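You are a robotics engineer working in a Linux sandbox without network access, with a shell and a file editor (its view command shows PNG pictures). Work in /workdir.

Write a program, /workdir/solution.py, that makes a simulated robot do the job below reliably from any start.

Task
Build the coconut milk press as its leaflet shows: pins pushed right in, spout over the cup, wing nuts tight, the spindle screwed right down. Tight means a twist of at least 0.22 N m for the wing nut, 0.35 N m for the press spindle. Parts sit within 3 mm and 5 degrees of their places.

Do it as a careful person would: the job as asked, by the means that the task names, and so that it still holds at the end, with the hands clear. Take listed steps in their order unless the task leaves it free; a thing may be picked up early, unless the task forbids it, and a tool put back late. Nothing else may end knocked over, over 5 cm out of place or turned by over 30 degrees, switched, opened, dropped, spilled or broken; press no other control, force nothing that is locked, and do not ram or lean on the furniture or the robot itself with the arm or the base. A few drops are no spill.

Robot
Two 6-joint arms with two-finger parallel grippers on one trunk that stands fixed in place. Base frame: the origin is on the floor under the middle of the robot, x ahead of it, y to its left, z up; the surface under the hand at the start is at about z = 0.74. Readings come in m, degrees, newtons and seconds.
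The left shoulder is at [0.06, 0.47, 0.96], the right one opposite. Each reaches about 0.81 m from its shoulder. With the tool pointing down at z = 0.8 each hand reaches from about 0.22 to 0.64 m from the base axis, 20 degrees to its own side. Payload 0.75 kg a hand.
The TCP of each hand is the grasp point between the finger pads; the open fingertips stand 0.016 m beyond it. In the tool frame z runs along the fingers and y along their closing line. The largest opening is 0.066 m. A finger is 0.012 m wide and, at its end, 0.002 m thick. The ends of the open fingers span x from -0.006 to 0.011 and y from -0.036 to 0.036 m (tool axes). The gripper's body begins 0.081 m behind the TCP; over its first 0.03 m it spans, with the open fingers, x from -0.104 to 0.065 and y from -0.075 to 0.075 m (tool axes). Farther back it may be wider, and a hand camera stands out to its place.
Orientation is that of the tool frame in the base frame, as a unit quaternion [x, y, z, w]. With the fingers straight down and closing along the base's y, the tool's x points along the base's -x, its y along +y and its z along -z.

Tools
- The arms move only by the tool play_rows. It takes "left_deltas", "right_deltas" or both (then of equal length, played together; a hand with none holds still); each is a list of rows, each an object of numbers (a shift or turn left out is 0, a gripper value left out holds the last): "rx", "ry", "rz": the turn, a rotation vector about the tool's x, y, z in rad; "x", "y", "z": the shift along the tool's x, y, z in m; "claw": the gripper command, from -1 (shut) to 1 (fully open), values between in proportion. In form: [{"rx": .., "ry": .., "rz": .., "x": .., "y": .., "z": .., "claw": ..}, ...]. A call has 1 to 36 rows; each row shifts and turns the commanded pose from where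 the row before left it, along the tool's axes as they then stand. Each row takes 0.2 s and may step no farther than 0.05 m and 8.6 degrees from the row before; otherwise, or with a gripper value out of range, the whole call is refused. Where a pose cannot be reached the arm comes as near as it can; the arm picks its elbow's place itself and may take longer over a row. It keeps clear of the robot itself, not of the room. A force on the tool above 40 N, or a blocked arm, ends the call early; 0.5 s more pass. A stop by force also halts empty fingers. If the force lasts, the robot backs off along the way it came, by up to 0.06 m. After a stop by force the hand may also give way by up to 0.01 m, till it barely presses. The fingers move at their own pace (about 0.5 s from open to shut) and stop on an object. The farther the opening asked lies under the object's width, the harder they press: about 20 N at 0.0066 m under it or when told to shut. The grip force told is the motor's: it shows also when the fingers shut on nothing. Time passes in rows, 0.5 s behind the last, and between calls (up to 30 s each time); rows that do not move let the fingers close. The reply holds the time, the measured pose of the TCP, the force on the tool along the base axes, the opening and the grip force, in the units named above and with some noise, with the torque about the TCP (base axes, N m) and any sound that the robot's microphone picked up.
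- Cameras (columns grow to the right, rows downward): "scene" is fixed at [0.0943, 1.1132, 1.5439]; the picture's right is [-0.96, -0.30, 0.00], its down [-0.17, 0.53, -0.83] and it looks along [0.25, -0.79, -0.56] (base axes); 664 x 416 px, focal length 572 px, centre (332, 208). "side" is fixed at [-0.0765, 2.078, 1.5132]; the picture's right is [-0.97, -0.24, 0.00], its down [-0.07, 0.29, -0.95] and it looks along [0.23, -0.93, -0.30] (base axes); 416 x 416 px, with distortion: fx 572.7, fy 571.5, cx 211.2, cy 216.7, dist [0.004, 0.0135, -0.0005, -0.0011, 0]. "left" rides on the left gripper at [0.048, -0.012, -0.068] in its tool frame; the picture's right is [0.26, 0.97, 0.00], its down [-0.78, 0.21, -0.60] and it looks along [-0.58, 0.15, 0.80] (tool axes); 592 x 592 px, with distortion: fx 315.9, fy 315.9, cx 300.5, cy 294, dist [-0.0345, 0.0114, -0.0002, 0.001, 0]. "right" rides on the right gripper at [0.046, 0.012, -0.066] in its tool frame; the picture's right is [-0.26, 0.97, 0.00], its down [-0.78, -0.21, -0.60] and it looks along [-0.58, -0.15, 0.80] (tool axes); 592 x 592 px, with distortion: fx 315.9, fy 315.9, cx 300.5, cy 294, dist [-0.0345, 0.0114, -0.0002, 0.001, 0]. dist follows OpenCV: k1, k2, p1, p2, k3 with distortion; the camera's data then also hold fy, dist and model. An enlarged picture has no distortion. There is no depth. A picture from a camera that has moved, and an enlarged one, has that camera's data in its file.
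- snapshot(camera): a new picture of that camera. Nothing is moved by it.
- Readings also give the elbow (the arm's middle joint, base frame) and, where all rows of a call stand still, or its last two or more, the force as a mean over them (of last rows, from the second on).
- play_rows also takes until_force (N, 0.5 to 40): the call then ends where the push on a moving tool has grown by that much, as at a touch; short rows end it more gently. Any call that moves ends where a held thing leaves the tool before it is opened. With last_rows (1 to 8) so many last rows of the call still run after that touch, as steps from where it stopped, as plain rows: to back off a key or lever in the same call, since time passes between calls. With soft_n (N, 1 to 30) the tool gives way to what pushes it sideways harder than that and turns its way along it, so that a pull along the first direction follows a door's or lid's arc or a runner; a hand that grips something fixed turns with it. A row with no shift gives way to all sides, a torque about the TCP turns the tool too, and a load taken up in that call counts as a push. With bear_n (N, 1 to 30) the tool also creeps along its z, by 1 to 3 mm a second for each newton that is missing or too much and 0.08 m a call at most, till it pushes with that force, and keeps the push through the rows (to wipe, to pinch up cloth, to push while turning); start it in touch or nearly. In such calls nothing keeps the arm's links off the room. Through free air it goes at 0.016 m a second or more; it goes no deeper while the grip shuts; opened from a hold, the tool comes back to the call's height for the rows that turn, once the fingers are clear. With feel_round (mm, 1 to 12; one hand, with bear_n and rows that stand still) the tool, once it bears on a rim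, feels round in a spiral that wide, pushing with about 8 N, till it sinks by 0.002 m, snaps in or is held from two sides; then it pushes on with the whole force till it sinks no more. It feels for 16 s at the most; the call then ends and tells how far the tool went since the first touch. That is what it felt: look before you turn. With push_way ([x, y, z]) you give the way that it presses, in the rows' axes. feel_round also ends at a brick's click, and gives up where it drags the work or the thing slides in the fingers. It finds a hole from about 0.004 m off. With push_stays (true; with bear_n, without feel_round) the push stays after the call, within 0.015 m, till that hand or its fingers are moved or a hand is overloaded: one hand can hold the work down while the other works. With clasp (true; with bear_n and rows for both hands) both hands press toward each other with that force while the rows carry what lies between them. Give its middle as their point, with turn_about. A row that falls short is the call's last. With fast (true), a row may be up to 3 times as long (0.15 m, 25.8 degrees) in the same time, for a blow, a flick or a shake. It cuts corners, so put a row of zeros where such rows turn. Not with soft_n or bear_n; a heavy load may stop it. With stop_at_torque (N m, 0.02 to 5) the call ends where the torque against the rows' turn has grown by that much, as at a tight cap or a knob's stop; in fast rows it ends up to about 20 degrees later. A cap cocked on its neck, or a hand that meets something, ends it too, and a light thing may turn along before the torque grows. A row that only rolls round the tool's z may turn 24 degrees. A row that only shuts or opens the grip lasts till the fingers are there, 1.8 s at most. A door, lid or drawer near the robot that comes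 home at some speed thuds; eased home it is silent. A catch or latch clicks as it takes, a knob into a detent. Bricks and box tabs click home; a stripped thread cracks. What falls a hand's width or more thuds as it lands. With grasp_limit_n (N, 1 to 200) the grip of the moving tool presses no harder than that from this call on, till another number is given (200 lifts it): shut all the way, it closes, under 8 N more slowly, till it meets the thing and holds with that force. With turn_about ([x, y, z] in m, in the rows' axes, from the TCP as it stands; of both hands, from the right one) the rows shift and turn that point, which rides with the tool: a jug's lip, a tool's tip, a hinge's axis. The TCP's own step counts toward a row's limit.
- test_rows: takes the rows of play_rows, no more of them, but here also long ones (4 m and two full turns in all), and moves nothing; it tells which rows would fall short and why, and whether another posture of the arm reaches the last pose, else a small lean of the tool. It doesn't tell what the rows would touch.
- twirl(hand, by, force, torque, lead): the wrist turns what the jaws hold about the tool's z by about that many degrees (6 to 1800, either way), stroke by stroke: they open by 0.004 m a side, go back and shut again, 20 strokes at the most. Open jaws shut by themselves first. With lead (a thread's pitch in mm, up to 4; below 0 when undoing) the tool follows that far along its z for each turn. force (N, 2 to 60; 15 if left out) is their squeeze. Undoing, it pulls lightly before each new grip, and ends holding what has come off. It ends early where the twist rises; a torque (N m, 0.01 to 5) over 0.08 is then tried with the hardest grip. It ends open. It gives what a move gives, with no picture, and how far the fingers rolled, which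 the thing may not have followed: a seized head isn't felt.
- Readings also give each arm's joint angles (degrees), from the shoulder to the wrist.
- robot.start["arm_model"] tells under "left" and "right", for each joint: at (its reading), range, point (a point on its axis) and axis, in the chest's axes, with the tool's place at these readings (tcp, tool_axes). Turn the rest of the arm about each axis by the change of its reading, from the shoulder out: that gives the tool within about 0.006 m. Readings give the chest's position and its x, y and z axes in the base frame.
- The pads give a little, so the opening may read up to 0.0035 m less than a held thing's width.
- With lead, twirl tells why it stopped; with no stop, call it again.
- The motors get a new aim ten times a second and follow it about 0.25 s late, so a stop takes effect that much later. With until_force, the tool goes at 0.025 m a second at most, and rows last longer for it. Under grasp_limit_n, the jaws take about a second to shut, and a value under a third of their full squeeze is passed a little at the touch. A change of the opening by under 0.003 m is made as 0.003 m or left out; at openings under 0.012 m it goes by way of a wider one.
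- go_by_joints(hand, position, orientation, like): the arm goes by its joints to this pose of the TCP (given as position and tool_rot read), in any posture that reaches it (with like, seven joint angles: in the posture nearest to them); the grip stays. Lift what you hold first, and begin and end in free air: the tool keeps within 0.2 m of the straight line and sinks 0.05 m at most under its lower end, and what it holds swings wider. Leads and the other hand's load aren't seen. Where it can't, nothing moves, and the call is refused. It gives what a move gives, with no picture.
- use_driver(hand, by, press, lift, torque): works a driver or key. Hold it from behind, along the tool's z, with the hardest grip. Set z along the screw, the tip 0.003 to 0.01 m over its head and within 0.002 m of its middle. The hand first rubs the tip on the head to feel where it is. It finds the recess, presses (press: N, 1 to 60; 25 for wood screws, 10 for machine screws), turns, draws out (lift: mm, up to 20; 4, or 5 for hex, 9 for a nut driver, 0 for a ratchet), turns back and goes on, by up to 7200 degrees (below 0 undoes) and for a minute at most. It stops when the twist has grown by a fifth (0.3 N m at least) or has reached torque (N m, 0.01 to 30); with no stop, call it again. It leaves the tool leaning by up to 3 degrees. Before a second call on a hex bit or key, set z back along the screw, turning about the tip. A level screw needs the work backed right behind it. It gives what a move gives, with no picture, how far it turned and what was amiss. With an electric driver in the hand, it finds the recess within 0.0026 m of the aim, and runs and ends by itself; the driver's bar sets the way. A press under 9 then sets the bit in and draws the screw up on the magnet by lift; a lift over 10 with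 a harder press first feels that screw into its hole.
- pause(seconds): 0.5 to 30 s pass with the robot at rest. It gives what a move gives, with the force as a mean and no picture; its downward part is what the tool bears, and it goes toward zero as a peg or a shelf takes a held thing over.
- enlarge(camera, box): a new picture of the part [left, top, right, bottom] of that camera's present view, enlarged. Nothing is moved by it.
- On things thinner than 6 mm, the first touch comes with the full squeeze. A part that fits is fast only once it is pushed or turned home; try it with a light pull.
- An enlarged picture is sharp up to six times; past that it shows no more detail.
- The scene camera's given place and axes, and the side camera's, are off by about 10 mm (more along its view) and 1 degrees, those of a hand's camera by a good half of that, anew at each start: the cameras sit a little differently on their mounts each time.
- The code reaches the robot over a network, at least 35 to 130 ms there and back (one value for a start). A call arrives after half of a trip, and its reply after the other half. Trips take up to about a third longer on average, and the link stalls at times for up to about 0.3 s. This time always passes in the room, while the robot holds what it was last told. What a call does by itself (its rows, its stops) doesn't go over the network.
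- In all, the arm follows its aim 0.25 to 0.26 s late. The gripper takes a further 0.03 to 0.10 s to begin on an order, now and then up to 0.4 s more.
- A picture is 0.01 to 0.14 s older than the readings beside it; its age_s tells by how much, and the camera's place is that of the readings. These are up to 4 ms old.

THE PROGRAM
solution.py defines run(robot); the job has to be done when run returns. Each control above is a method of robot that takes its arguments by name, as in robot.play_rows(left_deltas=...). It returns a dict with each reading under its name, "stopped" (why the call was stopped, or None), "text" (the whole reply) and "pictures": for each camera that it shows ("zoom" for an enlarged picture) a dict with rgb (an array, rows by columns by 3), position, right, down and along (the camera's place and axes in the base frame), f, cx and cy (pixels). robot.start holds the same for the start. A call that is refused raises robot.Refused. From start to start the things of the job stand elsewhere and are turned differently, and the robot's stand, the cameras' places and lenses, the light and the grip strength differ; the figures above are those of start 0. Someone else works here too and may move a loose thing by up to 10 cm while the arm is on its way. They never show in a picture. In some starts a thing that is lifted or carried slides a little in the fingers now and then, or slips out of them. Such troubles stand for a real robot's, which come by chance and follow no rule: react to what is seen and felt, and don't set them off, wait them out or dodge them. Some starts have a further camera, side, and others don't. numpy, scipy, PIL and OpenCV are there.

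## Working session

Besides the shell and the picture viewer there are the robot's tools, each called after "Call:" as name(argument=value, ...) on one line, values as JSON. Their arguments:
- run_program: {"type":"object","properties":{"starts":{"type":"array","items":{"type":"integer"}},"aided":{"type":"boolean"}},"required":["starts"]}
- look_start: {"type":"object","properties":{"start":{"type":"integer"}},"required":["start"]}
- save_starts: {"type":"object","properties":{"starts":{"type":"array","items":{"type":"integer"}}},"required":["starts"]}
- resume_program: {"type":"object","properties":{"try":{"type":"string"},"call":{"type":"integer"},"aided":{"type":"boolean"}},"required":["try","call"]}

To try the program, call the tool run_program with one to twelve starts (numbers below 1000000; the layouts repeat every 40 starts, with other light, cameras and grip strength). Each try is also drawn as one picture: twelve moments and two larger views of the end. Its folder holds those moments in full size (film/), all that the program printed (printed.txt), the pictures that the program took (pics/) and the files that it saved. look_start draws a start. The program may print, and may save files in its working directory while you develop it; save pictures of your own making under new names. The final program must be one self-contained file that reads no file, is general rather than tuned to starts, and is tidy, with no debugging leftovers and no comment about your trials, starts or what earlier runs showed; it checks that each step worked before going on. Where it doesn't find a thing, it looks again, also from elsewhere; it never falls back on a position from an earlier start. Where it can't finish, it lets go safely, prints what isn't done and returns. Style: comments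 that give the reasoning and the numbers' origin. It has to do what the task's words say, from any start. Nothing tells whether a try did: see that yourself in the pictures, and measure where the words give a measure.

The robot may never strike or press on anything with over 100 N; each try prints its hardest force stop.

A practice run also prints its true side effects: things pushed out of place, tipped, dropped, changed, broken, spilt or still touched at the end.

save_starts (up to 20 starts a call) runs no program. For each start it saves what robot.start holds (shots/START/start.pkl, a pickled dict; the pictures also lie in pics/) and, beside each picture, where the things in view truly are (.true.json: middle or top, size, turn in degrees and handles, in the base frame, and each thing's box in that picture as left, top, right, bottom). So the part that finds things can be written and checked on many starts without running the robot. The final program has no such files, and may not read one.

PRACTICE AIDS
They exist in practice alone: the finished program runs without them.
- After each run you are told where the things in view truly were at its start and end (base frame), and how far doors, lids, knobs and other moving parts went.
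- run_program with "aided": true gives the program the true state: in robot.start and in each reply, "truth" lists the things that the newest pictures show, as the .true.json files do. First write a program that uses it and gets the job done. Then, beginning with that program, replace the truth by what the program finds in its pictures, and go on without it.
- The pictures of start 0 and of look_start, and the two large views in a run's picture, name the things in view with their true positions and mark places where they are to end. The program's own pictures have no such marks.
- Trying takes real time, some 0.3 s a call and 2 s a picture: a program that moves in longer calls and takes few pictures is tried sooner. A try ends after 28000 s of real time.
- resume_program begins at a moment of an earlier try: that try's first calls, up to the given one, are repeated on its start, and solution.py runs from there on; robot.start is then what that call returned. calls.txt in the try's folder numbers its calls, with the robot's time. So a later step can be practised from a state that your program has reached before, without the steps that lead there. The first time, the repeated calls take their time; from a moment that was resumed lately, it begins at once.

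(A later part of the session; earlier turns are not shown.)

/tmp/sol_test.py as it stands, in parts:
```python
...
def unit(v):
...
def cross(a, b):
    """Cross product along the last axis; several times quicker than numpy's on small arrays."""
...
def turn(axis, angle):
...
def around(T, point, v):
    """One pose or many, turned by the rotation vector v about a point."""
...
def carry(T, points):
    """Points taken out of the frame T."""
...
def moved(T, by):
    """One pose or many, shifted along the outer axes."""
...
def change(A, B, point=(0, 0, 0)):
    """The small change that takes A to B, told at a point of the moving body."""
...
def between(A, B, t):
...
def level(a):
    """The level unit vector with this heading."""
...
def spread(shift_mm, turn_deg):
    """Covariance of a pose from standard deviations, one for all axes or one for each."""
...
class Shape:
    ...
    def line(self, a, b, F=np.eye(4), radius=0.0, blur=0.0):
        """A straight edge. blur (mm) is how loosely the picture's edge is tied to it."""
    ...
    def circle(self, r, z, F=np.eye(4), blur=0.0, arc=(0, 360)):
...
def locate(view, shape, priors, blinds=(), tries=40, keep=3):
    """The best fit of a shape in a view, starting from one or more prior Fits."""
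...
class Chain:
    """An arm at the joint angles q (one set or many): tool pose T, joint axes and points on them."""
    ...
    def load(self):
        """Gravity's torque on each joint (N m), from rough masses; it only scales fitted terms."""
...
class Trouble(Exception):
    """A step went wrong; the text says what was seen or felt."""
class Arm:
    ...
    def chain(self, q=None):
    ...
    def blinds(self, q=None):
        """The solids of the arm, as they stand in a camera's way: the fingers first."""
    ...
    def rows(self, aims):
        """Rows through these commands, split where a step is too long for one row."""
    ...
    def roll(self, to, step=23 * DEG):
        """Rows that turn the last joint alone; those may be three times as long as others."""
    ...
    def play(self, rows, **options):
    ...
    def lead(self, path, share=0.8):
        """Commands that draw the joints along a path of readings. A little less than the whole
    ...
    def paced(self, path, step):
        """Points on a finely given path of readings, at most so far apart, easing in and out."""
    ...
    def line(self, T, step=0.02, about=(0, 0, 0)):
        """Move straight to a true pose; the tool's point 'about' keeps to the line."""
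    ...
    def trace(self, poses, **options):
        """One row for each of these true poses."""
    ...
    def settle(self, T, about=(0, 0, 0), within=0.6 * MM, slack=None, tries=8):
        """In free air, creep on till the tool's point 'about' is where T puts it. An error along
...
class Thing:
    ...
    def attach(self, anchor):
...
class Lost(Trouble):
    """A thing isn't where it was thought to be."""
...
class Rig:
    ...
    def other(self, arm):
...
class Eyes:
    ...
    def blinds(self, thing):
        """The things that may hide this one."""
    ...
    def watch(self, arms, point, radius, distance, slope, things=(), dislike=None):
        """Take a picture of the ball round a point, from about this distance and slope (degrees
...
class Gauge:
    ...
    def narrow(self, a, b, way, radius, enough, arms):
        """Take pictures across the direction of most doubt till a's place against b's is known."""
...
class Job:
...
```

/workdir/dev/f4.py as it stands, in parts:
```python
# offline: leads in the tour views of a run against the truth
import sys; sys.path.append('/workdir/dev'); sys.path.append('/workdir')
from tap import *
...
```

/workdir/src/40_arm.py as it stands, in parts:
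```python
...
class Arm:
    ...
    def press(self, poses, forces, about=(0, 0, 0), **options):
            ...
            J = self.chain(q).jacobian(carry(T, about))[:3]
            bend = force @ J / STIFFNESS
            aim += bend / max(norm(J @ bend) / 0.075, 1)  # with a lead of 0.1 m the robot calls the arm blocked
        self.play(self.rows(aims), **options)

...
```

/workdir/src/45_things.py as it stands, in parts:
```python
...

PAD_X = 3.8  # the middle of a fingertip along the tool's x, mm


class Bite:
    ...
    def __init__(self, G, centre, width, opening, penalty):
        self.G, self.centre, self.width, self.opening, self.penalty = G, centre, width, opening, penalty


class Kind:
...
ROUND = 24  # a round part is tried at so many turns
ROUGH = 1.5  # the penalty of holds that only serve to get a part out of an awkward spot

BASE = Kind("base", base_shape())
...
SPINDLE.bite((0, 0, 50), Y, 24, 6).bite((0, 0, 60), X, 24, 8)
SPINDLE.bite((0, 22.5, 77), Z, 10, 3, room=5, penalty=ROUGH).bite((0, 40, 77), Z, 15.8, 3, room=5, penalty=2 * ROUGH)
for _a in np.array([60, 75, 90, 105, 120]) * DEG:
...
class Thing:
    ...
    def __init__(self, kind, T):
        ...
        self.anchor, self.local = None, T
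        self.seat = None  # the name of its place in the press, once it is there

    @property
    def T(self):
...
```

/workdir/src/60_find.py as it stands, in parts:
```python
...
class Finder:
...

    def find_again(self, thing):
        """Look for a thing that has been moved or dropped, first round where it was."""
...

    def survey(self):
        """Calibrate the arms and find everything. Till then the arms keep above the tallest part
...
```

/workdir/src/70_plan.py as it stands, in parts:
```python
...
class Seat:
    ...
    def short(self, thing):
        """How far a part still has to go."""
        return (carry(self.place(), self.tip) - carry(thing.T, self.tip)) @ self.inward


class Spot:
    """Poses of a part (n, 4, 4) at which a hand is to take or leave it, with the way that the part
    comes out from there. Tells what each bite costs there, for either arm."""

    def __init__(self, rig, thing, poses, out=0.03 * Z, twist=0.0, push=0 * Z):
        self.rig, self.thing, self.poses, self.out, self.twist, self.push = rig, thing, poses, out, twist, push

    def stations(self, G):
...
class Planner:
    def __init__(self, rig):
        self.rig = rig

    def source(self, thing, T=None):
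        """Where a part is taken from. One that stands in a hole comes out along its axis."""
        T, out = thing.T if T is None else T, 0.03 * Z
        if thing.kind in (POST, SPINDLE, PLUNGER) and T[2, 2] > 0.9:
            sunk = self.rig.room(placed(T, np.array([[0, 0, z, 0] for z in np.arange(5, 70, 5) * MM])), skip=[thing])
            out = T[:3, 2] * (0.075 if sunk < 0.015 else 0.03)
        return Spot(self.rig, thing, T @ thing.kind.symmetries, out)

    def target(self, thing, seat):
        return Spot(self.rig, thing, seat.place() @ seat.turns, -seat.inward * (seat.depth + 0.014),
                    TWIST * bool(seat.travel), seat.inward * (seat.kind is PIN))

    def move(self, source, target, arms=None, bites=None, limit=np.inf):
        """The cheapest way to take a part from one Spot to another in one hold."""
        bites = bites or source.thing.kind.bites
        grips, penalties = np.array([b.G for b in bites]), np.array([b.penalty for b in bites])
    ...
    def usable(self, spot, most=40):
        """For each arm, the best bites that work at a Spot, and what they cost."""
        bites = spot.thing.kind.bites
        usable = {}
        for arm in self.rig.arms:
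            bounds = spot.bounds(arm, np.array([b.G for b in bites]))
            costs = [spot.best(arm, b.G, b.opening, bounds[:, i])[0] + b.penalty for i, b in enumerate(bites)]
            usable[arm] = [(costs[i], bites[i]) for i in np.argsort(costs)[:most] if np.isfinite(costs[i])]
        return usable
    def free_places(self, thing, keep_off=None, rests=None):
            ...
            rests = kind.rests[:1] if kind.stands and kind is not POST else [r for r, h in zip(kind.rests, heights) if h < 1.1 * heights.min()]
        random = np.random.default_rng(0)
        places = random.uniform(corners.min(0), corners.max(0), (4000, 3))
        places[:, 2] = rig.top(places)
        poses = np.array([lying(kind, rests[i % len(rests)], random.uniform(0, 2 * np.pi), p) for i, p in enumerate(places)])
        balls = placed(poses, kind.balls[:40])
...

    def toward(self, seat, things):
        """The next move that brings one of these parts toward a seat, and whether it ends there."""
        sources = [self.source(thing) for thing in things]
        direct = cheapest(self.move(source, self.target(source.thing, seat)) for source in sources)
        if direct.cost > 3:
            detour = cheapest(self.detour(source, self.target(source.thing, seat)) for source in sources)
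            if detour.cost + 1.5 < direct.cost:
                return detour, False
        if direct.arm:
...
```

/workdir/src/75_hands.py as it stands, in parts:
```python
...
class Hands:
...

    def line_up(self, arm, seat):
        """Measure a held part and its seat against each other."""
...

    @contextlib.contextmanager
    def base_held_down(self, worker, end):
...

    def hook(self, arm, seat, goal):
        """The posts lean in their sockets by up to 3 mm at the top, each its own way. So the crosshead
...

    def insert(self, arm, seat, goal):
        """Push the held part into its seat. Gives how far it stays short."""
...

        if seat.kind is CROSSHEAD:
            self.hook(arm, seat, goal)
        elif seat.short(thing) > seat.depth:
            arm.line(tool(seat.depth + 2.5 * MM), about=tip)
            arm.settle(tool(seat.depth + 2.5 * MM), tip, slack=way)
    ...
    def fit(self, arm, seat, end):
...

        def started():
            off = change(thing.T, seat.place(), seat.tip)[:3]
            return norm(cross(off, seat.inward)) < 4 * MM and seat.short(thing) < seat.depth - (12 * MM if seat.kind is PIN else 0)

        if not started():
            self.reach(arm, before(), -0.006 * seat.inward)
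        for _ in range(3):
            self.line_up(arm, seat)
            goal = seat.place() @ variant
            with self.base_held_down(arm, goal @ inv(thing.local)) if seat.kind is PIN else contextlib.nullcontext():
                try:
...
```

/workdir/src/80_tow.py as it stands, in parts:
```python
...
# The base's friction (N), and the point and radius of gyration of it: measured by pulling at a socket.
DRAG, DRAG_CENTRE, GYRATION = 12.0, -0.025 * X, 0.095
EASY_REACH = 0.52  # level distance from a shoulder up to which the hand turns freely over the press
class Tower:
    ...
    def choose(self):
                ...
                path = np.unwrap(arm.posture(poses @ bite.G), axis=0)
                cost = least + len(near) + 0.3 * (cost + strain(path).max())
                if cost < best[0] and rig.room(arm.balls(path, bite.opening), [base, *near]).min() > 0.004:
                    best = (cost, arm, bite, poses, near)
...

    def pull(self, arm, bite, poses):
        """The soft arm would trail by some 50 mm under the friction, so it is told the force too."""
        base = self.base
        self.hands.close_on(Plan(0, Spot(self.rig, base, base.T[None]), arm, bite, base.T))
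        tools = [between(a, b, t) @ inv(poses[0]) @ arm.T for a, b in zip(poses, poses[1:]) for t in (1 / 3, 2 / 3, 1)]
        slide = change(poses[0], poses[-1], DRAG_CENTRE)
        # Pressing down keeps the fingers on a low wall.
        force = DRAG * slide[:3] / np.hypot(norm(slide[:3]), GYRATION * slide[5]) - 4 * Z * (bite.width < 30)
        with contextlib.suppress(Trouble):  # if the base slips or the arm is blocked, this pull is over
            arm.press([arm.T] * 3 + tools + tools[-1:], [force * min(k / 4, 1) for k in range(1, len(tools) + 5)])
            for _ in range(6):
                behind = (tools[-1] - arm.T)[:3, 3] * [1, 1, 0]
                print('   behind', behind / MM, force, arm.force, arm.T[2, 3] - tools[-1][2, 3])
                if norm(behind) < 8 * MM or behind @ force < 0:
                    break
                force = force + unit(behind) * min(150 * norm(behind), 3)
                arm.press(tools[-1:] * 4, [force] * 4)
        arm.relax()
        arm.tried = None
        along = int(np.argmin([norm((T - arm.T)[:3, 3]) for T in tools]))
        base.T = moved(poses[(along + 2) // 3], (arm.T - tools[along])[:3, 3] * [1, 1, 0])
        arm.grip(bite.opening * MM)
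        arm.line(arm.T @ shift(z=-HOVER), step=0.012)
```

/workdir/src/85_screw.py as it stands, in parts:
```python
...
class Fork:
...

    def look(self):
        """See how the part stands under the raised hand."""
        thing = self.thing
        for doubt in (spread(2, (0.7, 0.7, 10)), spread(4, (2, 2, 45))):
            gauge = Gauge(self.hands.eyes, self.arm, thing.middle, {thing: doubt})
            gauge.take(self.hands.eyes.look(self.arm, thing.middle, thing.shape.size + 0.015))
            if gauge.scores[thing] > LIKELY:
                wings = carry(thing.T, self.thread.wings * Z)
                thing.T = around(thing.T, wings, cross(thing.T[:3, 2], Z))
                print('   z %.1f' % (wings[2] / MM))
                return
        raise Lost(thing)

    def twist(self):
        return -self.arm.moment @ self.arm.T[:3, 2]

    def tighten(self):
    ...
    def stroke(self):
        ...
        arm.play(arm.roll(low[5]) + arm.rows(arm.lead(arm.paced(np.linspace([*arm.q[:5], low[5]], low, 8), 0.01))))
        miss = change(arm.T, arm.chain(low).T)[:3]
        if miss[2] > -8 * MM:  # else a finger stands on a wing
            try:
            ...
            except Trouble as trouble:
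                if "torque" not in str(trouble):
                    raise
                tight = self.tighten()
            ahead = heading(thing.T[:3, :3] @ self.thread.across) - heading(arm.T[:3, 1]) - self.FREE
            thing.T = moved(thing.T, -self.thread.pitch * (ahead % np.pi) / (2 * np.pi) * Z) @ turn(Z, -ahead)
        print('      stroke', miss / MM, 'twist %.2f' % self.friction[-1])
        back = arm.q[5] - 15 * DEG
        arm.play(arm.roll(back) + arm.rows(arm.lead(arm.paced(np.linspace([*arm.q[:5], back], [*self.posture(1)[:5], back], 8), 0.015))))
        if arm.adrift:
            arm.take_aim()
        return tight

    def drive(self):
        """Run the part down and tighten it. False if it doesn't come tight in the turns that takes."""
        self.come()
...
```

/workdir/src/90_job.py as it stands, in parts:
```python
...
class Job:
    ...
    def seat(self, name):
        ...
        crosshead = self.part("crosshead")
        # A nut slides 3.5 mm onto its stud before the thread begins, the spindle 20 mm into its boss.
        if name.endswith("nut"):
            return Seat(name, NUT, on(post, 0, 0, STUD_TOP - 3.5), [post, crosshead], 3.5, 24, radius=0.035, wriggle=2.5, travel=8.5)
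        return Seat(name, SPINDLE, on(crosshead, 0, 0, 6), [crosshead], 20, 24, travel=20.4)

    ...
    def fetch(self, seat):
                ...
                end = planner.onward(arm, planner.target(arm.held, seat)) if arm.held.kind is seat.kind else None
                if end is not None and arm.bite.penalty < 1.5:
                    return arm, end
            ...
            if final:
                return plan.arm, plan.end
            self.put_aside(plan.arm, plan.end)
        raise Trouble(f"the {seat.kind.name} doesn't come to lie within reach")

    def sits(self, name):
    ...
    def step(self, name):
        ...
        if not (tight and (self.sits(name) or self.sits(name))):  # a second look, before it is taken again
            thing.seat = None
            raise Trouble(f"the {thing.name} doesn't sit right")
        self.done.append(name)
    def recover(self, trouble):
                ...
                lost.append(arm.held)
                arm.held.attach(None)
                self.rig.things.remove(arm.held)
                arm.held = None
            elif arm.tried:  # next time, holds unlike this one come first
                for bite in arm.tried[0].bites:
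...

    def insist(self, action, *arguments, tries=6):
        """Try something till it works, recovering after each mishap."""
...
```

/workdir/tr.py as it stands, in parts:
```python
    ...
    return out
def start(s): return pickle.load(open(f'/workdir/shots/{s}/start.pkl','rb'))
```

```bash
cd /workdir; cat dev/ed.py; sed -n '/^def locate/,/^$/p' src/20_fit.py; sed -n '/^class Fit/,/^def /p' src/20_fit.py | head -30; cat > /tmp/e1.py <<'EOF'
import sys; sys.path.append('/workdir/dev')
from ed import *

# --- press: cap the whole lead
sub('40_arm.py','''            bend = force @ J / STIFFNESS
            aim += bend / max(norm(J @ bend) / 0.075, 1)  # with a lead of 0.1 m the robot calls the arm blocked
''','''            # The robot calls the arm blocked when it trails its command by 75 mm, or the waist by 7.5 degrees.
            ahead = path[0] - self.q
            bend = ahead + force @ J / STIFFNESS
            bend[0] = np.clip(bend[0], *np.array([-1, 1]) * min(6.5 * DEG, 0.063 / norm(J[:, 0])))
            aim += bend / max(norm(J @ bend) / 0.068, 1) - ahead
''')

# --- spindle geometry
sub('90_job.py','''the spindle 20 mm into its boss.''','''the spindle 27 mm into its boss.''')
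sub('90_job.py','''on(crosshead, 0, 0, 6), [crosshead], 20, 24, travel=20.4)''','''on(crosshead, 0, 0, -1), [crosshead], 27, 24, travel=13.4)''')

# --- rough bites are for moving only
sub('45_things.py','''        self.G, self.centre, self.width, self.opening, self.penalty = G, centre, width, opening, penalty
''','''        self.G, self.centre, self.width, self.opening, self.penalty = G, centre, width, opening, penalty
        self.rough = penalty >= ROUGH
''')
sub('45_things.py','''ROUGH = 1.5  # the penalty of holds that only serve to get a part out of an awkward spot
''','')
sub('45_things.py','''PAD_X = 3.8  # the middle of a fingertip along the tool's x, mm
''','''PAD_X = 3.8  # the middle of a fingertip along the tool's x, mm
ROUGH = 1.5  # the penalty of holds that only serve to get a part out of an awkward spot
''')
sub('45_things.py','''SPINDLE.bite((0, 22.5, 77), Z, 10, 3, room=5, penalty=ROUGH)''','''SPINDLE.bite((0, 22.5, 77), Z, 13, 3, room=4, penalty=ROUGH)''')
sub('70_plan.py','''    def __init__(self, rig, thing, poses, out=0.03 * Z, twist=0.0, push=0 * Z):
        self.rig, self.thing, self.poses, self.out, self.twist, self.push = rig, thing, poses, out, twist, push
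''','''    def __init__(self, rig, thing, poses, out=0.03 * Z, seat=None):
        self.rig, self.thing, self.poses, self.out = rig, thing, poses, out
        self.twist = TWIST if seat and seat.travel else 0.0
        self.push = seat.inward if seat and seat.kind is PIN else 0 * Z
        self.bites = [bite for bite in thing.kind.bites if not (seat and bite.rough)]
''')
sub('70_plan.py','''        return Spot(self.rig, thing, seat.place() @ seat.turns, -seat.inward * (seat.depth + 0.014),
                    TWIST * bool(seat.travel), seat.inward * (seat.kind is PIN))
''','''        return Spot(self.rig, thing, seat.place() @ seat.turns, -seat.inward * (seat.depth + 0.014), seat)
''')
sub('70_plan.py','''bites = bites or source.thing.kind.bites''','''bites = bites or target.bites''')
sub('70_plan.py','''        bites = spot.thing.kind.bites
        usable = {}
        for arm in self.rig.arms:
            bounds = spot.bounds(arm, np.array([b.G for b in bites]))
            costs = [spot.best(arm, b.G, b.opening, bounds[:, i])[0] + b.penalty for i, b in enumerate(bites)]
            usable[arm] = [(costs[i], bites[i]) for i''','''        usable = {}
        for arm in self.rig.arms:
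            bounds = spot.bounds(arm, np.array([b.G for b in spot.bites]))
            costs = [spot.best(arm, b.G, b.opening, bounds[:, i])[0] + b.penalty for i, b in enumerate(spot.bites)]
            usable[arm] = [(costs[i], spot.bites[i]) for i''')
sub('90_job.py','''arm.bite.penalty < 1.5:''','''not arm.bite.rough and arm.bite.penalty < 1.5:''')

# --- detours
sub('70_plan.py','''        self.rig = rig

    def source(self, thing, T=None):
        """Where a part is taken from. One that stands in a hole comes out along its axis."""
        T, out = thing.T if T is None else T, 0.03 * Z
''','''        self.rig = rig
        self.random = np.random.default_rng(0)

    def source(self, thing, T=None):
        """Where a part is taken from. One that stands in a hole comes out along its axis."""
        T, out = thing.T if T is None else T, 0.03 * Z
        corners = carry(T, thing.shape.corners)
        gap = (corners[:, 2] - self.rig.top(corners, 3 * MM)).min()
        if -7 * MM < gap < 4 * MM:  # it does lie on that top; the gap is an error of the look
            T = moved(T, -gap * Z)
''')
sub('70_plan.py','''        random = np.random.default_rng(0)
        places = random.uniform(''','''        places = self.random.uniform(''')
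sub('70_plan.py','''rests[i % len(rests)], random.uniform(''','''rests[i % len(rests)], self.random.uniform(''')
sub('70_plan.py','''    def toward(self, seat, things):
        """The next move that brings one of these parts toward a seat, and whether it ends there."""
''','''    def toward(self, seat, things):
        """The next move that brings one of these parts toward a seat, and whether it ends there.
        With each detour that a part has made already, another has to promise more."""
''')
sub('70_plan.py','''        if direct.cost > 3:
            detour = cheapest(self.detour(source, self.target(source.thing, seat)) for source in sources)
            if detour.cost + 1.5 < direct.cost:
''','''        gain = 1.5 + 2 * max(thing.detours for thing in things)
        if direct.cost > gain + 1.5:
            detour = cheapest(self.detour(source, self.target(source.thing, seat)) for source in sources)
            if detour.cost + gain < direct.cost:
''')
sub('45_things.py','''        self.seat = None  # the name of its place in the press, once it is there
''','''        self.seat = None  # the name of its place in the press, once it is there
        self.detours = 0  # how often it has been put down to be taken anew
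''')
sub('90_job.py','''                return plan.arm, plan.end
            self.put_aside(plan.arm, plan.end)
''','''                return plan.arm, plan.end
            plan.arm.held.detours += 1
            self.put_aside(plan.arm, plan.end)
''')
sub('90_job.py','''def insist(self, action, *arguments, tries=6):''','''def insist(self, action, *arguments, tries=9):''')

# --- tow
cut('80_tow.py','''    def pull(self, arm, bite, poses):''','''        arm.relax()
        arm.tried = None''','''    def pull(self, arm, bite, poses):
        """The soft arm would trail by some 50 mm under the friction, so it is told a force too, which
        is raised till the base slides. Where the waist is too weak for that, the arm saws to and fro
        along its own length: a sliding thing gives way to a small push from the side."""
        base = self.base
        self.hands.close_on(Plan(0, Spot(self.rig, base, base.T[None]), arm, bite, base.T))
        tools = np.array([between(a, b, k / 6) for a, b in zip(poses, poses[1:]) for k in range(6)] + [poses[-1]]) @ inv(poses[0]) @ arm.T
        way = unit(change(tools[0], tools[-1])[:3])
        # Lifting by a socket takes a quarter of the weight off the table; a low wall wants a push down.
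        lift = 5 * Z if bite.width > 30 else -3 * Z
        drag, along, stalls = DRAG / 2, 0, 0
        with contextlib.suppress(Trouble):  # if the base slips from the fingers, this pull is over
            for k in range(45):
                saw = unit((arm.T[:3, 3] - arm.shoulder) * [1, 1, 0]) * (-1) ** k * (stalls > 0)
                goal = moved(tools[min(along + 4, len(tools) - 1)], 6 * MM * saw)
                arm.press([goal] * 3, [drag * way + 12 * saw + lift] * 3)
                before, along = along, int(norm((tools - arm.T)[:, :3, 3], axis=1).argmin())
                print('   pull %d/%d drag %.0f stalls %d' % (along, len(tools), drag, stalls), (arm.T - tools[along])[:3, 3] / MM, arm.force, 'w %.1f' % (arm.width / MM))
                stalls += along <= before and drag == 2 * DRAG
                drag = np.clip(drag + np.interp(along - before, (1, 3, 4, 7), (3, 0, 0, -3)), 0, 2 * DRAG)
                if along >= len(tools) - 2 or stalls > 8 or abs(arm.width / MM - bite.width) > 6:
                    break
''')
sub('80_tow.py','''        along = int(np.argmin([norm((T - arm.T)[:3, 3]) for T in tools]))
        base.T = moved(poses[(along + 2) // 3], (arm.T - tools[along])[:3, 3] * [1, 1, 0])
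''','''        base.T = moved(tools[along] @ inv(tools[0]) @ poses[0], (arm.T - tools[along])[:3, 3] * [1, 1, 0])
''')
sub('80_tow.py','''DRAG, DRAG_CENTRE, GYRATION = 12.0,''','''DRAG, DRAG_CENTRE, GYRATION = 11.0,''')
sub('80_tow.py','''                cost = least + len(near) + 0.3 * (cost + strain(path).max())
''','''                ends = (poses[[0, -1]] @ bite.G)[:, :3, 3]
                waist = abs(cross(ends[0] - arm.shoulder, unit(ends[1] - ends[0]))[2])  # the pull's lever about it
                cost = least + len(near) + 0.3 * (cost + strain(path).max()) + 2 * max(waist - 0.4, 0)
''')
EOF
python /tmp/e1.py
```

```text
def sub(p,a,b):
    p='/workdir/src/'+p; s=open(p).read(); assert s.count(a)==1,(p,a,s.count(a)); open(p,'w').write(s.replace(a,b))
def cut(p,a,b,new):
    p='/workdir/src/'+p; s=open(p).read(); i=s.index(a); j=s.index(b,i) if b else len(s); open(p,'w').write(s[:i]+new+s[j:])
def locate(view, shape, priors, blinds=(), tries=40, keep=3):
    """The best fit of a shape in a view, starting from one or more prior Fits."""
    starts = [(*s, prior) for prior in priors for s in scan(view, shape, prior, blinds, tries, keep)]
    starts.sort(key=lambda s: -s[0])
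    fits = [refine(view, shape, T, prior, blinds, 3.5 * scale + 1.5) for _, T, scale, prior in starts[:keep + len(priors) // 4]]
    return max(fits, key=lambda f: f.merit, default=Fit(priors[0].T, priors[0].cov))
class Fit:
    """A pose with its covariance (about the shape's middle), and how well the picture bears it
    out: score is the share of the expected edges that were found, share the part that was in view."""

    def __init__(self, T, cov, score=0.0, share=0.0, surprise=0.0):
        self.T, self.cov, self.score, self.share, self.surprise = T, cov, score, share, surprise

    @property
    def merit(self):
        return self.score - 0.004 * self.surprise


def assign(offsets, clear, expected, width):
```

```bash
cd /workdir; cat > /tmp/e2.py <<'EOF'
import sys; sys.path.append('/workdir/dev')
from ed import *

# --- crosshead
cut('75_hands.py','''    def line_up(self, arm, seat):''','''    @contextlib.contextmanager''','''    def line_up(self, arm, seat, guide, point, radius):
        """Measure a held part against the guide that it is to meet at a point."""
        thing = arm.held
        gauge = self.gauge(arm, point, seat, thing, self.grip_doubt(arm))
        gauge.take(self.eyes.look(arm, (point + thing.middle) / 2, max(seat.radius, 0.7 * thing.shape.size)))
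        if gauge.scores[thing] < 0.45:  # it may have slid in the fingers
            self.check_hold(arm)
            gauge = self.gauge(arm, point, seat, thing, self.grip_doubt(arm, 0.5))
        doubt = gauge.narrow(thing, guide, seat.inward, radius, 0.35 * MM, [self.rig.other(arm)])
        print('   lined up, doubt %.2f' % (doubt / MM), change(thing.T, seat.place() @ seat.variant(thing.T), seat.tip) / np.repeat([MM, DEG], 3))
        if doubt > 1.2 * MM:
            raise Lost(self.finder.base)

''')
cut('75_hands.py','''    def hook(self, arm, seat, goal):''','''    def insert(self''','''    def hook(self, arm, seat, variant):
        """The posts lean in their sockets by up to 3 mm at the top, each its own way. So the crosshead
        goes onto one stud first, tilted, and draws that along till the other hole is over its stud.
        If it lands on a stud's top it swivels in the fingers, which the hand's camera shows."""
        thing = arm.held
        posts = sorted(seat.guides, key=lambda post: -norm(post.middle - self.rig.other(arm).shoulder))
        holes = [POST_Y * MM * Y * np.sign(carry(inv(seat.place() @ variant), post.middle)[1]) for post in posts]

        def top(i):
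            return carry(posts[i].T, STUD_TOP * MM * Z)

        def over(i, heights, aside=0 * Z):
            """The tool's pose with hole i over its stud, and both holes so many mm above the studs' tops."""
            T = seat.place() @ variant @ turn(X, (heights[0] - heights[1]) * MM / (2 * holes[0][1]))
            return moved(T, top(i) + heights[i] * MM * Z + aside - carry(T, holes[i])) @ inv(thing.local)

        missed = None
        for _ in range(7):
            heights = np.array([(carry(thing.T, holes[i]) - top(i))[2] / MM for i in (0, 1)])
            print('   hook', heights, 'studs apart %.1f' % (norm(top(0) - top(1)) / MM))
            if heights.max() < -3.5:
                return True
            i = int(heights[0] < -3.5)
            ready, near, down = np.array([[(7, 22), (2.5, 19), (-7, 10)], [(-7, 5), (-7, 2.5), (-8, -7)]][i])
            if missed == i:
                # Friction drags the post along to the end of its play; so the circles are wider than that.
                arm.trace([over(i, heights + (down - heights) * t, (3 + 3 * t) * MM * level(4 * np.pi * t))
                           for t in np.linspace(0, 1, 18)] + [over(i, down)] * 2)
                missed = None
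            else:
                arm.line(over(i, ready), step=5 * MM)
                self.line_up(arm, seat, posts[i], top(i), 0.055)
                arm.line(over(i, near), step=5 * MM)
                arm.settle(over(i, near), carry(thing.local, holes[i]), slack=Z, tries=8 - 3 * i)
                arm.line(over(i, down), step=1.5 * MM)
                missed = i
            self.check_hold(arm)
        return False

''')
sub('75_hands.py','''        if seat.kind is CROSSHEAD:
            self.hook(arm, seat, goal)
        elif seat.short(thing) > seat.depth:
''','''        if seat.short(thing) > seat.depth:
''')
sub('75_hands.py','''            self.line_up(arm, seat)
            goal = seat.place() @ variant
''','''            if seat.kind is not CROSSHEAD:
                mouth = carry(thing.T, seat.tip) + (seat.short(thing) - seat.depth) / 2 * seat.inward
                self.line_up(arm, seat, seat.guides[0], mouth, seat.radius)
            elif not self.hook(arm, seat, variant):
                arm.line(before(), step=5 * MM)
                break
            goal = seat.place() @ variant
''')

# --- fork
cut('85_screw.py','''    def look(self):''','''    def twist(self)''','''    def look(self):
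        """See how the part stands under the raised hand. It may have turned more or less than the hand."""
        thing, eyes = self.thing, self.hands.eyes
        view = eyes.look(self.arm, thing.middle, thing.shape.size + 0.015)
        doubt = spread(2.5, (0.7, 0.7, 10))
        fit = locate(view, thing.shape, [Fit(thing.T, doubt)], eyes.blinds(thing), tries=60)
        if fit.merit < SURE * thing.kind.clarity:
            priors = [Fit(thing.T @ turn(Z, a), spread(3.5, (1, 1, 10))) for a in np.arange(0, 180, 20) * DEG]
            fit = max(fit, locate(view, thing.shape, priors, eyes.blinds(thing)), key=lambda fit: fit.merit)
        eyes.drawn.append((view, thing.shape, inv(view.C) @ fit.T))
        print('   v%d fork %.2f z %.1f' % (view.n, fit.merit / thing.kind.clarity, fit.T[2, 3] / MM), change(thing.T, fit.T) / np.repeat([MM, DEG], 3))
        if fit.merit < (LIKELY - 0.05) * thing.kind.clarity:
            raise Lost(thing)
        thing.T = around(fit.T, carry(fit.T, self.thread.wings * Z), cross(fit.T[:3, 2], Z))

''')
sub('85_screw.py','''        miss = change(arm.T, arm.chain(low).T)[:3]
        if miss[2] > -8 * MM:''','''        arm.settle(arm.chain(low).T, within=3.5 * MM, tries=3)
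        miss = change(arm.T, arm.chain(low).T)[:3]
        if miss[2] > -7 * MM:''')
sub('85_screw.py','''                if "torque" not in str(trouble):
                    raise
                tight = self.tighten()
''','''                tight = "torque" in str(trouble) and self.tighten()
''')
sub('85_screw.py','''        back = arm.q[5] - 15 * DEG
        arm.play(arm.roll(back) + arm.rows(arm.lead(arm.paced(np.linspace([*arm.q[:5], back], [*self.posture(1)[:5], back], 8), 0.015))))
        if arm.adrift:
''','''        back = arm.q[5] - 15 * DEG
        for _ in range(3):
            with contextlib.suppress(Trouble):  # as the wings leave the fingers, the robot may take that for a slip
                rising = np.linspace([*arm.q[:5], back], [*self.posture(1)[:5], back], 8)
                arm.play(arm.roll(back) + arm.rows(arm.lead(arm.paced(rising, 0.015))))
                break
        if arm.adrift:
''')
cut('85_screw.py','''        """Run the part down and tighten it.''','','''        """Run the part down and tighten it. False if it doesn't come tight in the turns that takes,
        or if four turns haven't drawn it down at all."""
        self.come()
        heights = []
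        for _ in range(int(2 * self.seat.travel / self.thread.pitch) + 8):
            self.look()
            heights.append(self.thing.T[2, 3])
            if len(heights) > 8 and heights[-1] > heights[-9] - MM:
                break
            if self.stroke():
                self.look()
                return True
        return False
''')

# --- parts that hang in the press
cut('60_find.py','''    def find_again(self, thing):''','''    def survey(self)''','''    def in_press(self, thing):
        """Look for a part where it last was in the press, or hanging in it. Tells whether it is there."""
        turns = np.arange(0, 180, 30 if thing.kind in (NUT, SPINDLE) else 180) * DEG
        for slope in (50, 25):
            with contextlib.suppress(Trouble):
                view = self.eyes.watch(self.rig.arms, thing.middle, thing.shape.size + 0.03, 0.2 + thing.shape.size, slope, [thing])
                priors = [Fit(thing.T @ turn(Z, a), spread(off, (off, off, 12))) for a in turns for off in (3, 9)]
                fit = locate(view, thing.shape, priors, self.eyes.blinds(thing), tries=100)
                self.eyes.drawn.append((view, thing.shape, inv(view.C) @ fit.T))
                print('  v%d in press %s %.2f share %.2f' % (view.n, thing.name, fit.merit / thing.kind.clarity, fit.share), change(thing.T, fit.T) / np.repeat([MM, DEG], 3))
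                if fit.merit > (LIKELY + 0.1) * thing.kind.clarity and fit.share > 0.3:
                    thing.attach(self.base)
                    thing.T = fit.T
                    return True
        return False

    def find_again(self, thing):
        """Look for a thing that has been moved or dropped, first round where it was."""
        if thing is self.base:
            return self.relocate(next(arm for arm in self.rig.arms if not arm.held))
        if np.abs(carry(inv(self.base.T), thing.middle)[:2]).max() < 0.1 and self.in_press(thing):
            return
        self.rig.things.remove(thing)
        self.find([thing.kind], thing.middle)

''')
sub('90_job.py','''                arm.held.attach(None)
                self.rig.things.remove(arm.held)
                arm.held = None
''','''                arm.held.attach(None)
                arm.held = None
''')
EOF
python /tmp/e2.py; cat dev/tap.py | sed -n '/^def full/,$p' | head -60
```

```text
def full(robot,ck=None,limit=5000,upto=None):
    """the whole job (or the rest of it) with a checkpoint after each step"""
    def body(job,tap):
        import resource
        insist=job.insist; job.deadline=time.monotonic()+limit-600
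        def tinsist(action,*a,**k):
            name=a[0] if a else action.__name__
            if ck and (name=='survey' or name in job.done or name=='tow' and 'survey' not in ck): return
            print('##',name); insist(action,*a,**k); save(job,tap,name.replace(' ',''))
            if name==upto: raise Stuck('stop here')
        job.insist=tinsist
        finish(job)
        r=resource.getrusage(resource.RUSAGE_SELF); print('== cpu %d s, mem %d MB, robot %s s, wall %d'%(r.ru_utime,r.ru_maxrss/1e3,tap.last.get('time_s'),time.time()-tap.t0))
    harness(robot,body,ck,limit,tail=0)
    print(''.join(l[:200] for l in open('log.txt') if l.startswith(('Trouble','Giving','Not done','The press','== cpu','Traceback','WATCH')) or 'Error' in l))
```

```bash
cd /workdir; cat > /tmp/e3.py <<'EOF'
import sys; sys.path.append('/workdir/dev')
from ed import *
sub('70_plan.py','''        return (carry(self.place(), self.tip) - carry(thing.T, self.tip)) @ self.inward
''','''        return (carry(self.place(), self.tip) - carry(thing.T, self.tip)) @ self.inward

    def entered(self, thing, depth):
        """Whether a part is in line with its seat, and has gone in by so much."""
        beside = norm(cross(change(thing.T, self.place(), self.tip)[:3], self.inward))
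        return beside < 4 * MM and self.short(thing) < self.depth - depth
''')
cut('75_hands.py','''        def started():''','''        if not started():''','''        def started():
            return seat.entered(thing, 12 * MM * (seat.kind is PIN))

''')
sub('90_job.py','''            thing.seat = None
            raise Trouble(''','''            if not (seat.travel and seat.entered(thing, seat.depth + 3 * MM)):  # well on its thread, it is just driven again
                thing.seat = None
            raise Trouble(''')
sub('90_job.py','''            arm.tried = None
            self.hands.back_off(arm)
''','''            arm.tried = arm.held and arm.tried
            self.hands.back_off(arm)
''')
EOF
python /tmp/e3.py; grep -n "== checkpoint" runs/035_start{16,18,22}/log.txt | grep "survey\|plunger"; grep -n "def offline" -A14 dev/tap.py | head -40; sed -n '/^def load/,/^def /p;/^def harness/,/^def /p' dev/tap.py | head -50
```

```text
runs/035_start16/log.txt:40:== checkpoint survey call 75 t 147
runs/035_start16/log.txt:340:== checkpoint plunger call 538 t 1033
runs/035_start18/log.txt:40:== checkpoint survey call 81 t 163
runs/035_start18/log.txt:336:== checkpoint plunger call 581 t 1046
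runs/035_start22/log.txt:39:== checkpoint survey call 77 t 152
runs/035_start22/log.txt:310:== checkpoint plunger call 458 t 913
74:def offline(path):
75-    import mock
76-    m=mock.Mock(0); job,_=restore(m,path if path[0]=='/' else '/workdir/runs/'+path)
77-    for a in job.rig.arms: m.q[a.name]=a.q.copy(); m.w[a.name]=a.width
78-    return job
79-def worst(rig,balls,skip=(),arm=None):
80-    r=[(round(float(rig.room(balls,skip=[o for o in rig.things if o is not t]).min()/MM),1),t.name) for t in rig.standing(skip)]
81-    if arm: r.append((round(float(rig.room(balls,skip=rig.things,arm=arm).min()/MM),1),'arm'))
82-    return sorted(r)[:3]
83-def tru(tap,name,near):
84-    t=min(tap.truth[NAMES[name]],key=lambda x:norm(near-x['centre'])); return {k:v for k,v in t.items() if k not in('box','name','size')}
85-def measure(job,tap,thing,seat,cam,msg='',move=False):
86-    g=job.hands.gauge(thing.anchor if isinstance(thing.anchor,Arm) else None,thing.middle,seat,thing,spread(2,(3,3,12)))
87-    v=job.eyes.watch([cam],thing.middle,.04,.22,30,[thing]) if move else job.eyes.look(cam,thing.middle,thing.shape.size+.015)
88-    g.take(v); L=inv(job.part('crosshead').T)@thing.T; t=tru(tap,thing.name,thing.middle)
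def harness(robot,body,ck=None,limit=2500,tail=25):
    import traceback,sys
    load.watchdog(limit); out=sys.stdout; sys.stdout=open('log.txt','w',buffering=1)
    job,calls=restore(robot,ck) if ck else (Job(robot),0)
    tap=Tap(job.rig,job.eyes); tap.calls=calls
    try: body(job,tap)
    except Exception: traceback.print_exc(file=sys.stdout,limit=-4)
    try: pickle.dump(tap.data,open('data.pkl','wb')); save(job,tap,'end')
    except Exception: traceback.print_exc(file=sys.stdout,limit=-4)
    sys.stdout=out; tail and print(''.join(open('log.txt').readlines()[-tail:]))
def offline(path):
```

```bash
cd /workdir; sed -n '/^def restore/,/^def /p;/^def save/,/^def /p' dev/tap.py | head -40
```

```text
def save(job,tap,name):
    rig=job.rig; th=[t for t in rig.things if t.name in KINDS]
    ref=lambda a: None if a is None else ('arm',rig.arms.index(a)) if isinstance(a,Arm) else ('thing',th.index(a))
    d=dict(calls=tap.calls,things=[(t.name,t.local,ref(t.anchor),t.seat) for t in th],
      arms=[{k:v for k,v in vars(a).items() if k not in('rig','held','bite','tried')}|dict(held=th.index(a.held) if a.held else None,bite=vars(a.bite) if getattr(a,'bite',None) else None) for a in rig.arms],
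      sightings=[(rig.arms.index(s[0]),*s[1:]) for s in job.eyes.sightings],spell=job.eyes.spell,doubt=job.eyes.doubt,extra=getattr(job,'extra',None),done=job.done)
    pickle.dump(d,open(f'ck_{name}.pkl','wb')); print('== checkpoint',name,'call',tap.calls,'t',int(time.time()-tap.t0))
def restore(robot,path):
def restore(robot,path):
    d=pickle.load(open(path,'rb')); start=robot.start
    fake=dict(pictures={h:a['lens'] for h,a in zip(HANDS,d['arms'])})
    for h in HANDS: fake|={h+'_joint angles':[0,20,0,70,0,80,0],h+'_position':np.zeros(3),h+'_contact_force':np.zeros(3),h+'_moment':np.zeros(3),h+'_grip_width':0}
    robot.start=fake; job=Job(robot); robot.start=start; rig=job.rig
    th=[Thing(KINDS[n],T) for n,T,_,_ in d['things']]
    for t,(_,_,r,seat) in zip(th,d['things']): t.anchor=None if r is None else rig.arms[r[1]] if r[0]=='arm' else th[r[1]]; t.seat=seat
    rig.things+=th; job.finder.base=job.finder.found(BASE)[0]
    for a,v in zip(rig.arms,d['arms']):
        vars(a).update(v); a.held=None if v['held'] is None else th[v['held']]; a.bite=Bite(**v['bite']) if v['bite'] else None
    job.eyes.sightings=[(rig.arms[s[0]],*s[1:]) for s in d['sightings']]; job.eyes.spell=d['spell']; job.eyes.doubt=d['doubt']; job.extra=d.get('extra'); job.done=d.get('done') or [n for n in STEPS if job.part(n)]
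    return job,d['calls']
def harness(robot,body,ck=None,limit=2500,tail=25):
```

```bash
cd /workdir; sed -i "s/a.bite=Bite(\*\*v\['bite'\])/a.bite=Bite(**{k:x for k,x in v['bite'].items() if k!='rough'})/" dev/tap.py; cat > dev/multi.sh <<'EOF'
#!/bin/bash
# usage: multi.sh UPTO ck1 ck2 ... : dev solution that picks the checkpoint whose arms match robot.start
up=$1; shift
cat > /workdir/solution.py <<F
import sys; sys.path.append('/workdir/dev')
from tap import *
CKS=['/workdir/runs/'+c for c in "$*".split()]
def run(robot):
    def d(c):
        arms=pickle.load(open(c,'rb'))['arms']
        return sum(norm(Chain(a['shoulder'],a['q']).T[:3,3]-robot.start[a['name']+'_position']) for a in arms)
    ck=min(CKS,key=d); up='$up'.split(',')
    full(robot,ck=ck,upto=up[CKS.index(ck)%len(up)].replace('_',' '))
F
EOF
chmod +x dev/multi.sh; dev/multi.sh tow,tow,crosshead 035_start18/ck_survey.pkl 035_start16/ck_survey.pkl 035_start22/ck_plunger.pkl; export OMP_NUM_THREADS=1 OPENBLAS_NUM_THREADS=1; cd dev; python -c "
from tap import *
j=offline('035_start18/ck_survey.pkl'); t=Tower(j.rig,j.hands,j.planner); a,b,p,n=t.choose(); print(a.name,b.centre,b.width,p[0][:2,3],p[-1][:2,3],n)
j=offline('035_start16/ck_plunger.pkl'); j.square_up(); s=j.seat('crosshead'); p,f=j.planner.toward(s,j.finder.found(CROSSHEAD)); print(p.cost,f)
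j=offline('035_start16/ck_end.pkl'); j.square_up(); s=j.seat('crosshead'); p,f=j.planner.toward(s,j.finder.found(CROSSHEAD)); print(p.cost,f)
"
```

```text
right [-0.12  0.    0.02] 3 [ 0.56 -0.05] [ 0.41 -0.03] []
1.0110398969455106 False
1.0621731372773413 False
```

Call:
resume_program(try="035_start18", call=81)

```text
start 18: the program ran to its end; ended at 1618 s after 829 calls; force stops 0; side effects: none; picture: runs/036_start18/film.png
truly, at the start (base frame, m): press base middle [0.525, -0.042, 0.768], turned -99.0 degrees; white milk cup middle [0.378, 0.356, 0.767], turned 123.0 degrees; drip pan middle [0.424, 0.21, 0.763], turned -35.0 degrees; press basket middle [0.67, 0.355, 0.78], turned -70.0 degrees; press plunger middle [0.636, 0.175, 0.785], turned -34.0 degrees; press post middle [0.612, -0.228, 0.831], turned -84.0 degrees; locking pin middle [0.425, -0.274, 0.755], turned -96.0 degrees; press post middle [0.618, -0.288, 0.831], turned -84.0 degrees; locking pin middle [0.453, -0.332, 0.755], turned -42.0 degrees; press crosshead middle [0.531, -0.322, 0.761], turned -84.0 degrees; wing nut middle [0.35, -0.344, 0.754], turned 129.0 degrees; wing nut middle [0.514, -0.457, 0.753], turned 66.0 degrees; press spindle middle [0.648, -0.369, 0.76], turned -4.0 degrees; press frame board middle [0.521, -0.323, 0.765], turned -84.0 degrees; press basket board middle [0.525, 0.28, 0.744], turned -90.0 degrees
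truly, at the end (base frame, m): press base middle [0.358, -0.036, 0.767], turned -94.0 degrees; white milk cup middle [0.295, -0.032, 0.769], turned 27.0 degrees; drip pan middle [0.376, -0.037, 0.802], turned -94.0 degrees; press basket middle [0.387, -0.038, 0.832], turned -136.0 degrees; press plunger middle [0.387, -0.038, 0.836], turned -20.0 degrees; press post middle [0.394, 0.041, 0.834], turned -95.0 degrees; locking pin middle [0.384, 0.042, 0.767], turned -95.0 degrees; press post middle [0.383, -0.118, 0.834], turned -96.0 degrees; locking pin middle [0.373, -0.117, 0.767], turned -94.0 degrees; press crosshead middle [0.388, -0.039, 0.902], turned -94.0 degrees; wing nut middle [0.393, 0.041, 0.917], turned 68.0 degrees; wing nut middle [0.382, -0.118, 0.917], turned -157.0 degrees; press spindle middle [0.387, -0.039, 0.918], turned -139.0 degrees; press frame board middle [0.521, -0.323, 0.765], turned -84.0 degrees
Trouble: the post isn't where it was seen.
Trouble: the post lies otherwise than it seemed.
Trouble: a move is out of the right arm's reach.
The press is built.
== cpu 101 s, mem 377 MB, robot 1617.9 s, wall 2057
```

```bash
cd /workdir; W=130 dev/lg 036_start18 "^## tow" "checkpoint cup" | grep "tow\|pull\|STOP\|Trouble" | head -50; W=130 dev/lg 036_start18 "^## crosshead" "checkpoint crosshead"; grep -n "Trouble\|thread:" runs/036_start18/log.txt | cut -c1-120
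```

```text
## tow
tow 102.50859494786822 ('right', ([-0.12, 0. , 0.02]), ([ 0.41, -0.03]), (5.091597519404763), [])
 pull 1/43 drag 6 stalls 0 [-0.21 -2.7 0.5 ] [18.44 9.19 -2.84] w 4.1
 pull 2/43 drag 8 stalls 0 [-1.56 -4.63 0.48] [20.2 6.45 -1.89] w 4.1
 pull 4/43 drag 12 stalls 0 [ 0.05 -5.23 0.4 ] [20.04 2.88 -0.66] w 4.1
 pull 6/43 drag 13 stalls 0 [-1.94 -6.01 0.44] [20.09 2.58 -0.82] w 4.4
 pull 8/43 drag 14 stalls 0 [-2.21 -6.33 0.28] [19.64 2.51 0.33] w 4.4
 pull 10/43 drag 16 stalls 0 [-1.58 -6.41 0.34] [19.66 1.73 0.35] w 4.4
 pull 12/43 drag 18 stalls 0 [-1.47 -7.01 0.31] [19.92 2.36 0.14] w 4.4
 pull 14/43 drag 19 stalls 0 [-1.83 -7.6 0.33] [19.22 2.64 0.78] w 4.4
 pull 17/43 drag 20 stalls 0 [ 0.67 -8.37 0.39] [20.21 3.11 0.73] w 4.4
 pull 19/43 drag 20 stalls 0 [ 0.23 -9. 0.51] [20.5 2.6 1.58] w 4.4
 pull 21/43 drag 22 stalls 0 [ 0.06 -9.73 0.39] [20.91 2.91 1.06] w 4.4
 pull 23/43 drag 22 stalls 0 [ -2.07 -10.29 0.29] [19.94 1.8 1.63] w 4.4
 pull 26/43 drag 22 stalls 0 [-0.22 -9.86 0.38] [19.13 0.91 1.45] w 4.4
 pull 28/43 drag 22 stalls 0 [ -1.86 -10.19 0.32] [19.61 1.19 1.34] w 4.4
 pull 30/43 drag 22 stalls 0 [-0.95 -9.84 0.4 ] [19.04 0.83 1.58] w 4.4
 pull 32/43 drag 22 stalls 0 [-0.22 -9.85 0.08] [19.23 0.02 2.26] w 4.4
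 pull 33/43 drag 22 stalls 0 [-1.72 -9.71 0.2 ] [19.58 0.62 2.6 ] w 4.4
 pull 36/43 drag 22 stalls 0 [-0.61 -9.38 0.17] [18.91 0.82 1.75] w 4.1
 pull 38/43 drag 22 stalls 0 [ -0.16 -10.28 0.21] [19.65 1.03 2.16] w 4.1
 pull 38/43 drag 22 stalls 0 [ -0.23 -10.37 0.18] [21.37 2.01 1.69] w 4.1
 pull 40/43 drag 22 stalls 1 [-1.2 2.01 -0.04] [ 5.16 -19.58 9.63] w 4.1
 pull 42/43 drag 22 stalls 1 [-16.05 -16.02 -2.6 ] [18.13 7.44 1.85] w 4.6
tow 2.486948749243595 None
== checkpoint tow call 120 t 69
## crosshead
crosshead plan 0.69 True ('right', ([0., 0., 9.]), 34, 10, 10, ([ 0.39, -0.04, 0.89])) 0.0s
 v86 hover 0.89 [ 0.54 1.27 1.21 -0.21 3.03 -0.16]
 width 33.6 of 34.0 [-0.59 0.29 0.87 0.09 0.11 0.03]
 hook [7.06 6.74] studs apart 160.0
 lined up, doubt 0.28 [ -1.21 1.16 -36.14 -4.18 0.27 -0.31]
 hook [-3.23 11.34] studs apart 160.0
 hook [-6.89 10.09] studs apart 160.0
 lined up, doubt 0.27 [ -1.88 -1.17 -28.5 -4.51 0.85 0.94]
 hook [-6.42 0.57] studs apart 160.2
 hook [-7.71 -7.26] studs apart 160.2
 F 0 short 20.5 [ 0.37 -0.2 ] [ 4.9 5.9 -3.3]
 F 0 short 1.3 [ 0.85 -0.65] [ 0.4 -0.6 -0.6]
 F 1 short 0.8 [ 0.39 -0.03] [-2. -3.8 0.5]
 inspect crosshead score 0.80 [-0.03 -0.49 -0.18 0.11 -1.05 0.28]
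140:Trouble: the post isn't where it was seen.
156:Trouble: the post lies otherwise than it seemed.
430:   thread: short -1.1 rise 0.3 [ -1.   -3.4 -12.2]
495:   thread: short -0.3 rise 0.4 [ 4.9  2.8 -9.2]
540:Trouble: a move is out of the right arm's reach.
560:   thread: short -0.1 rise -0.0 [ 7.8  9.6 -9.3]
```

```bash
cd /workdir; ls runs/036_start18/film | tail -5; python - <<'EOF'
import cv2
im=cv2.imread('/workdir/runs/036_start18/film.png'); print(im.shape)
h=im.shape[0]
cv2.imwrite('/workdir/v/o7.png', cv2.resize(im[int(h*0.55):],None,fx=1200/im.shape[1],fy=1200/im.shape[1],interpolation=cv2.INTER_AREA))
EOF
sed -n '/^def base_shape/,/^def /p' src/30_parts.py
```

```text
07_763s.png
08_945s.png
09_1175s.png
10_1375s.png
11_1618s.png
(1000, 1280, 3)
def base_shape():
    s = Shape(3)
    s.prism(rectangle(-129.3, 65.3, -101.3, 101.3), 0.7, PLATE - 0.7, edges="")
    corners = rectangle(-127.5, 63.5, -99.5, 99.5)  # axes of the plate's rounded edges
    for a, b in zip(corners, np.roll(corners, -1, 0)):
        for z in (2.5, PLATE - 2.5):
            s.outline([*a, z], [*b, z], 2.5, blur=0.2)
    s.round(52, PLATE, RECESS_Z, edges="b", blur=0.3)
    s.round(52, RECESS_Z, 56, bore=30.5, edges="tTB")
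    s.outline(PLATE * Z, 56 * Z, 52)
    s.round(32, PLATE, 16, shift(CUP_X), bore=29, edges="tT")
    for y in (POST_Y, -POST_Y):
        F = shift(0, y)
        s.prism(square(14.5), PLATE, SOCKET_TOP, F, edges="t")
        s.loop(square(10.3), SOCKET_TOP, F)
        s.prism(rectangle(-SOCKET_X, 20, -14.4, 14.4), PLATE, 41.2, F, edges="bs")
        for x in (-SOCKET_X, 20):
            s.line([x, -14.4, 41.2], [x, 14.4, 41.2], F)
        s.circle(3.4, -SOCKET_X, shift(0, y, PIN_Z) @ ALONG_X)
    return s.finish()


def board_shape(holders):
```

View /workdir/v/o7.png

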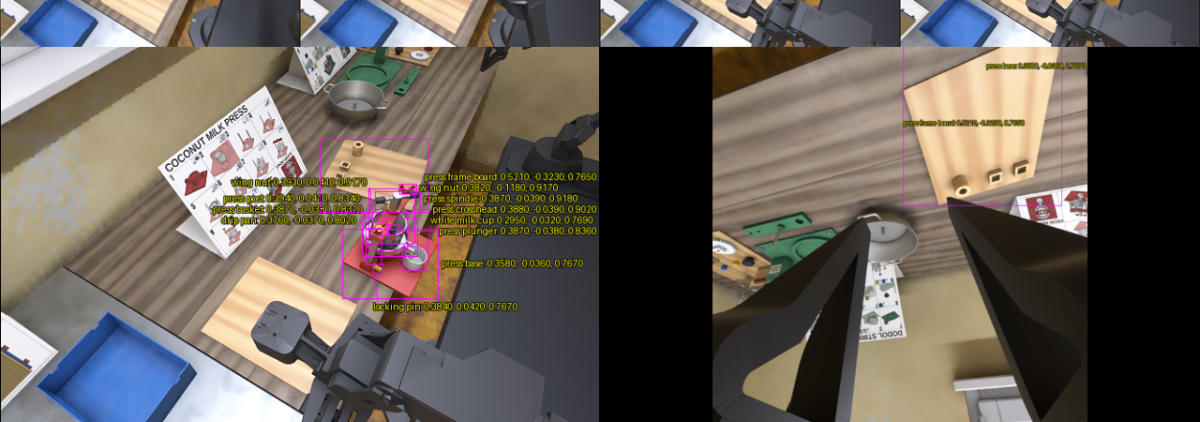

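```bash
cd /workdir; ls shots | wc -l; python - <<'EOF'
import cv2,pickle,numpy as np,sys
sys.path.append('/workdir')
from tr import truth
ims=[]
for s in (18,16,1,5,9,22,30,33,37):
    d=pickle.load(open(f'/workdir/shots/{s}/start.pkl','rb')); p=d['pictures']['scene']
    im=np.ascontiguousarray(p['rgb'][...,::-1]); R=np.array([p['right'],p['down'],p['along']])
    def pr(P):
        c=R@(np.array(P)-p['position']); return (int(p['cx']+p['f']*c[0]/c[2]),int(p['cy']+p['f']*c[1]/c[2]))
    for x,col in ((0.2,(0,0,255)),(0.3,(0,255,0)),(0.4,(255,0,0))):
        for y in np.arange(-.6,.61,.04): cv2.circle(im,pr([x,y,.74]),1,col,-1)
    c=pr([.42,0,.74]); x0=int(np.clip(c[0]-200,0,im.shape[1]-400)); y0=int(np.clip(c[1]-130,0,im.shape[0]-260))
    im=im[y0:y0+260,x0:x0+400].copy(); cv2.putText(im,str(s),(4,16),0,.6,(0,255,255),2); ims.append(im)
cv2.imwrite('/workdir/v/o8.png',np.vstack([np.hstack(ims[i:i+3]) for i in (0,3,6)]))
EOF
```

```text
40
```

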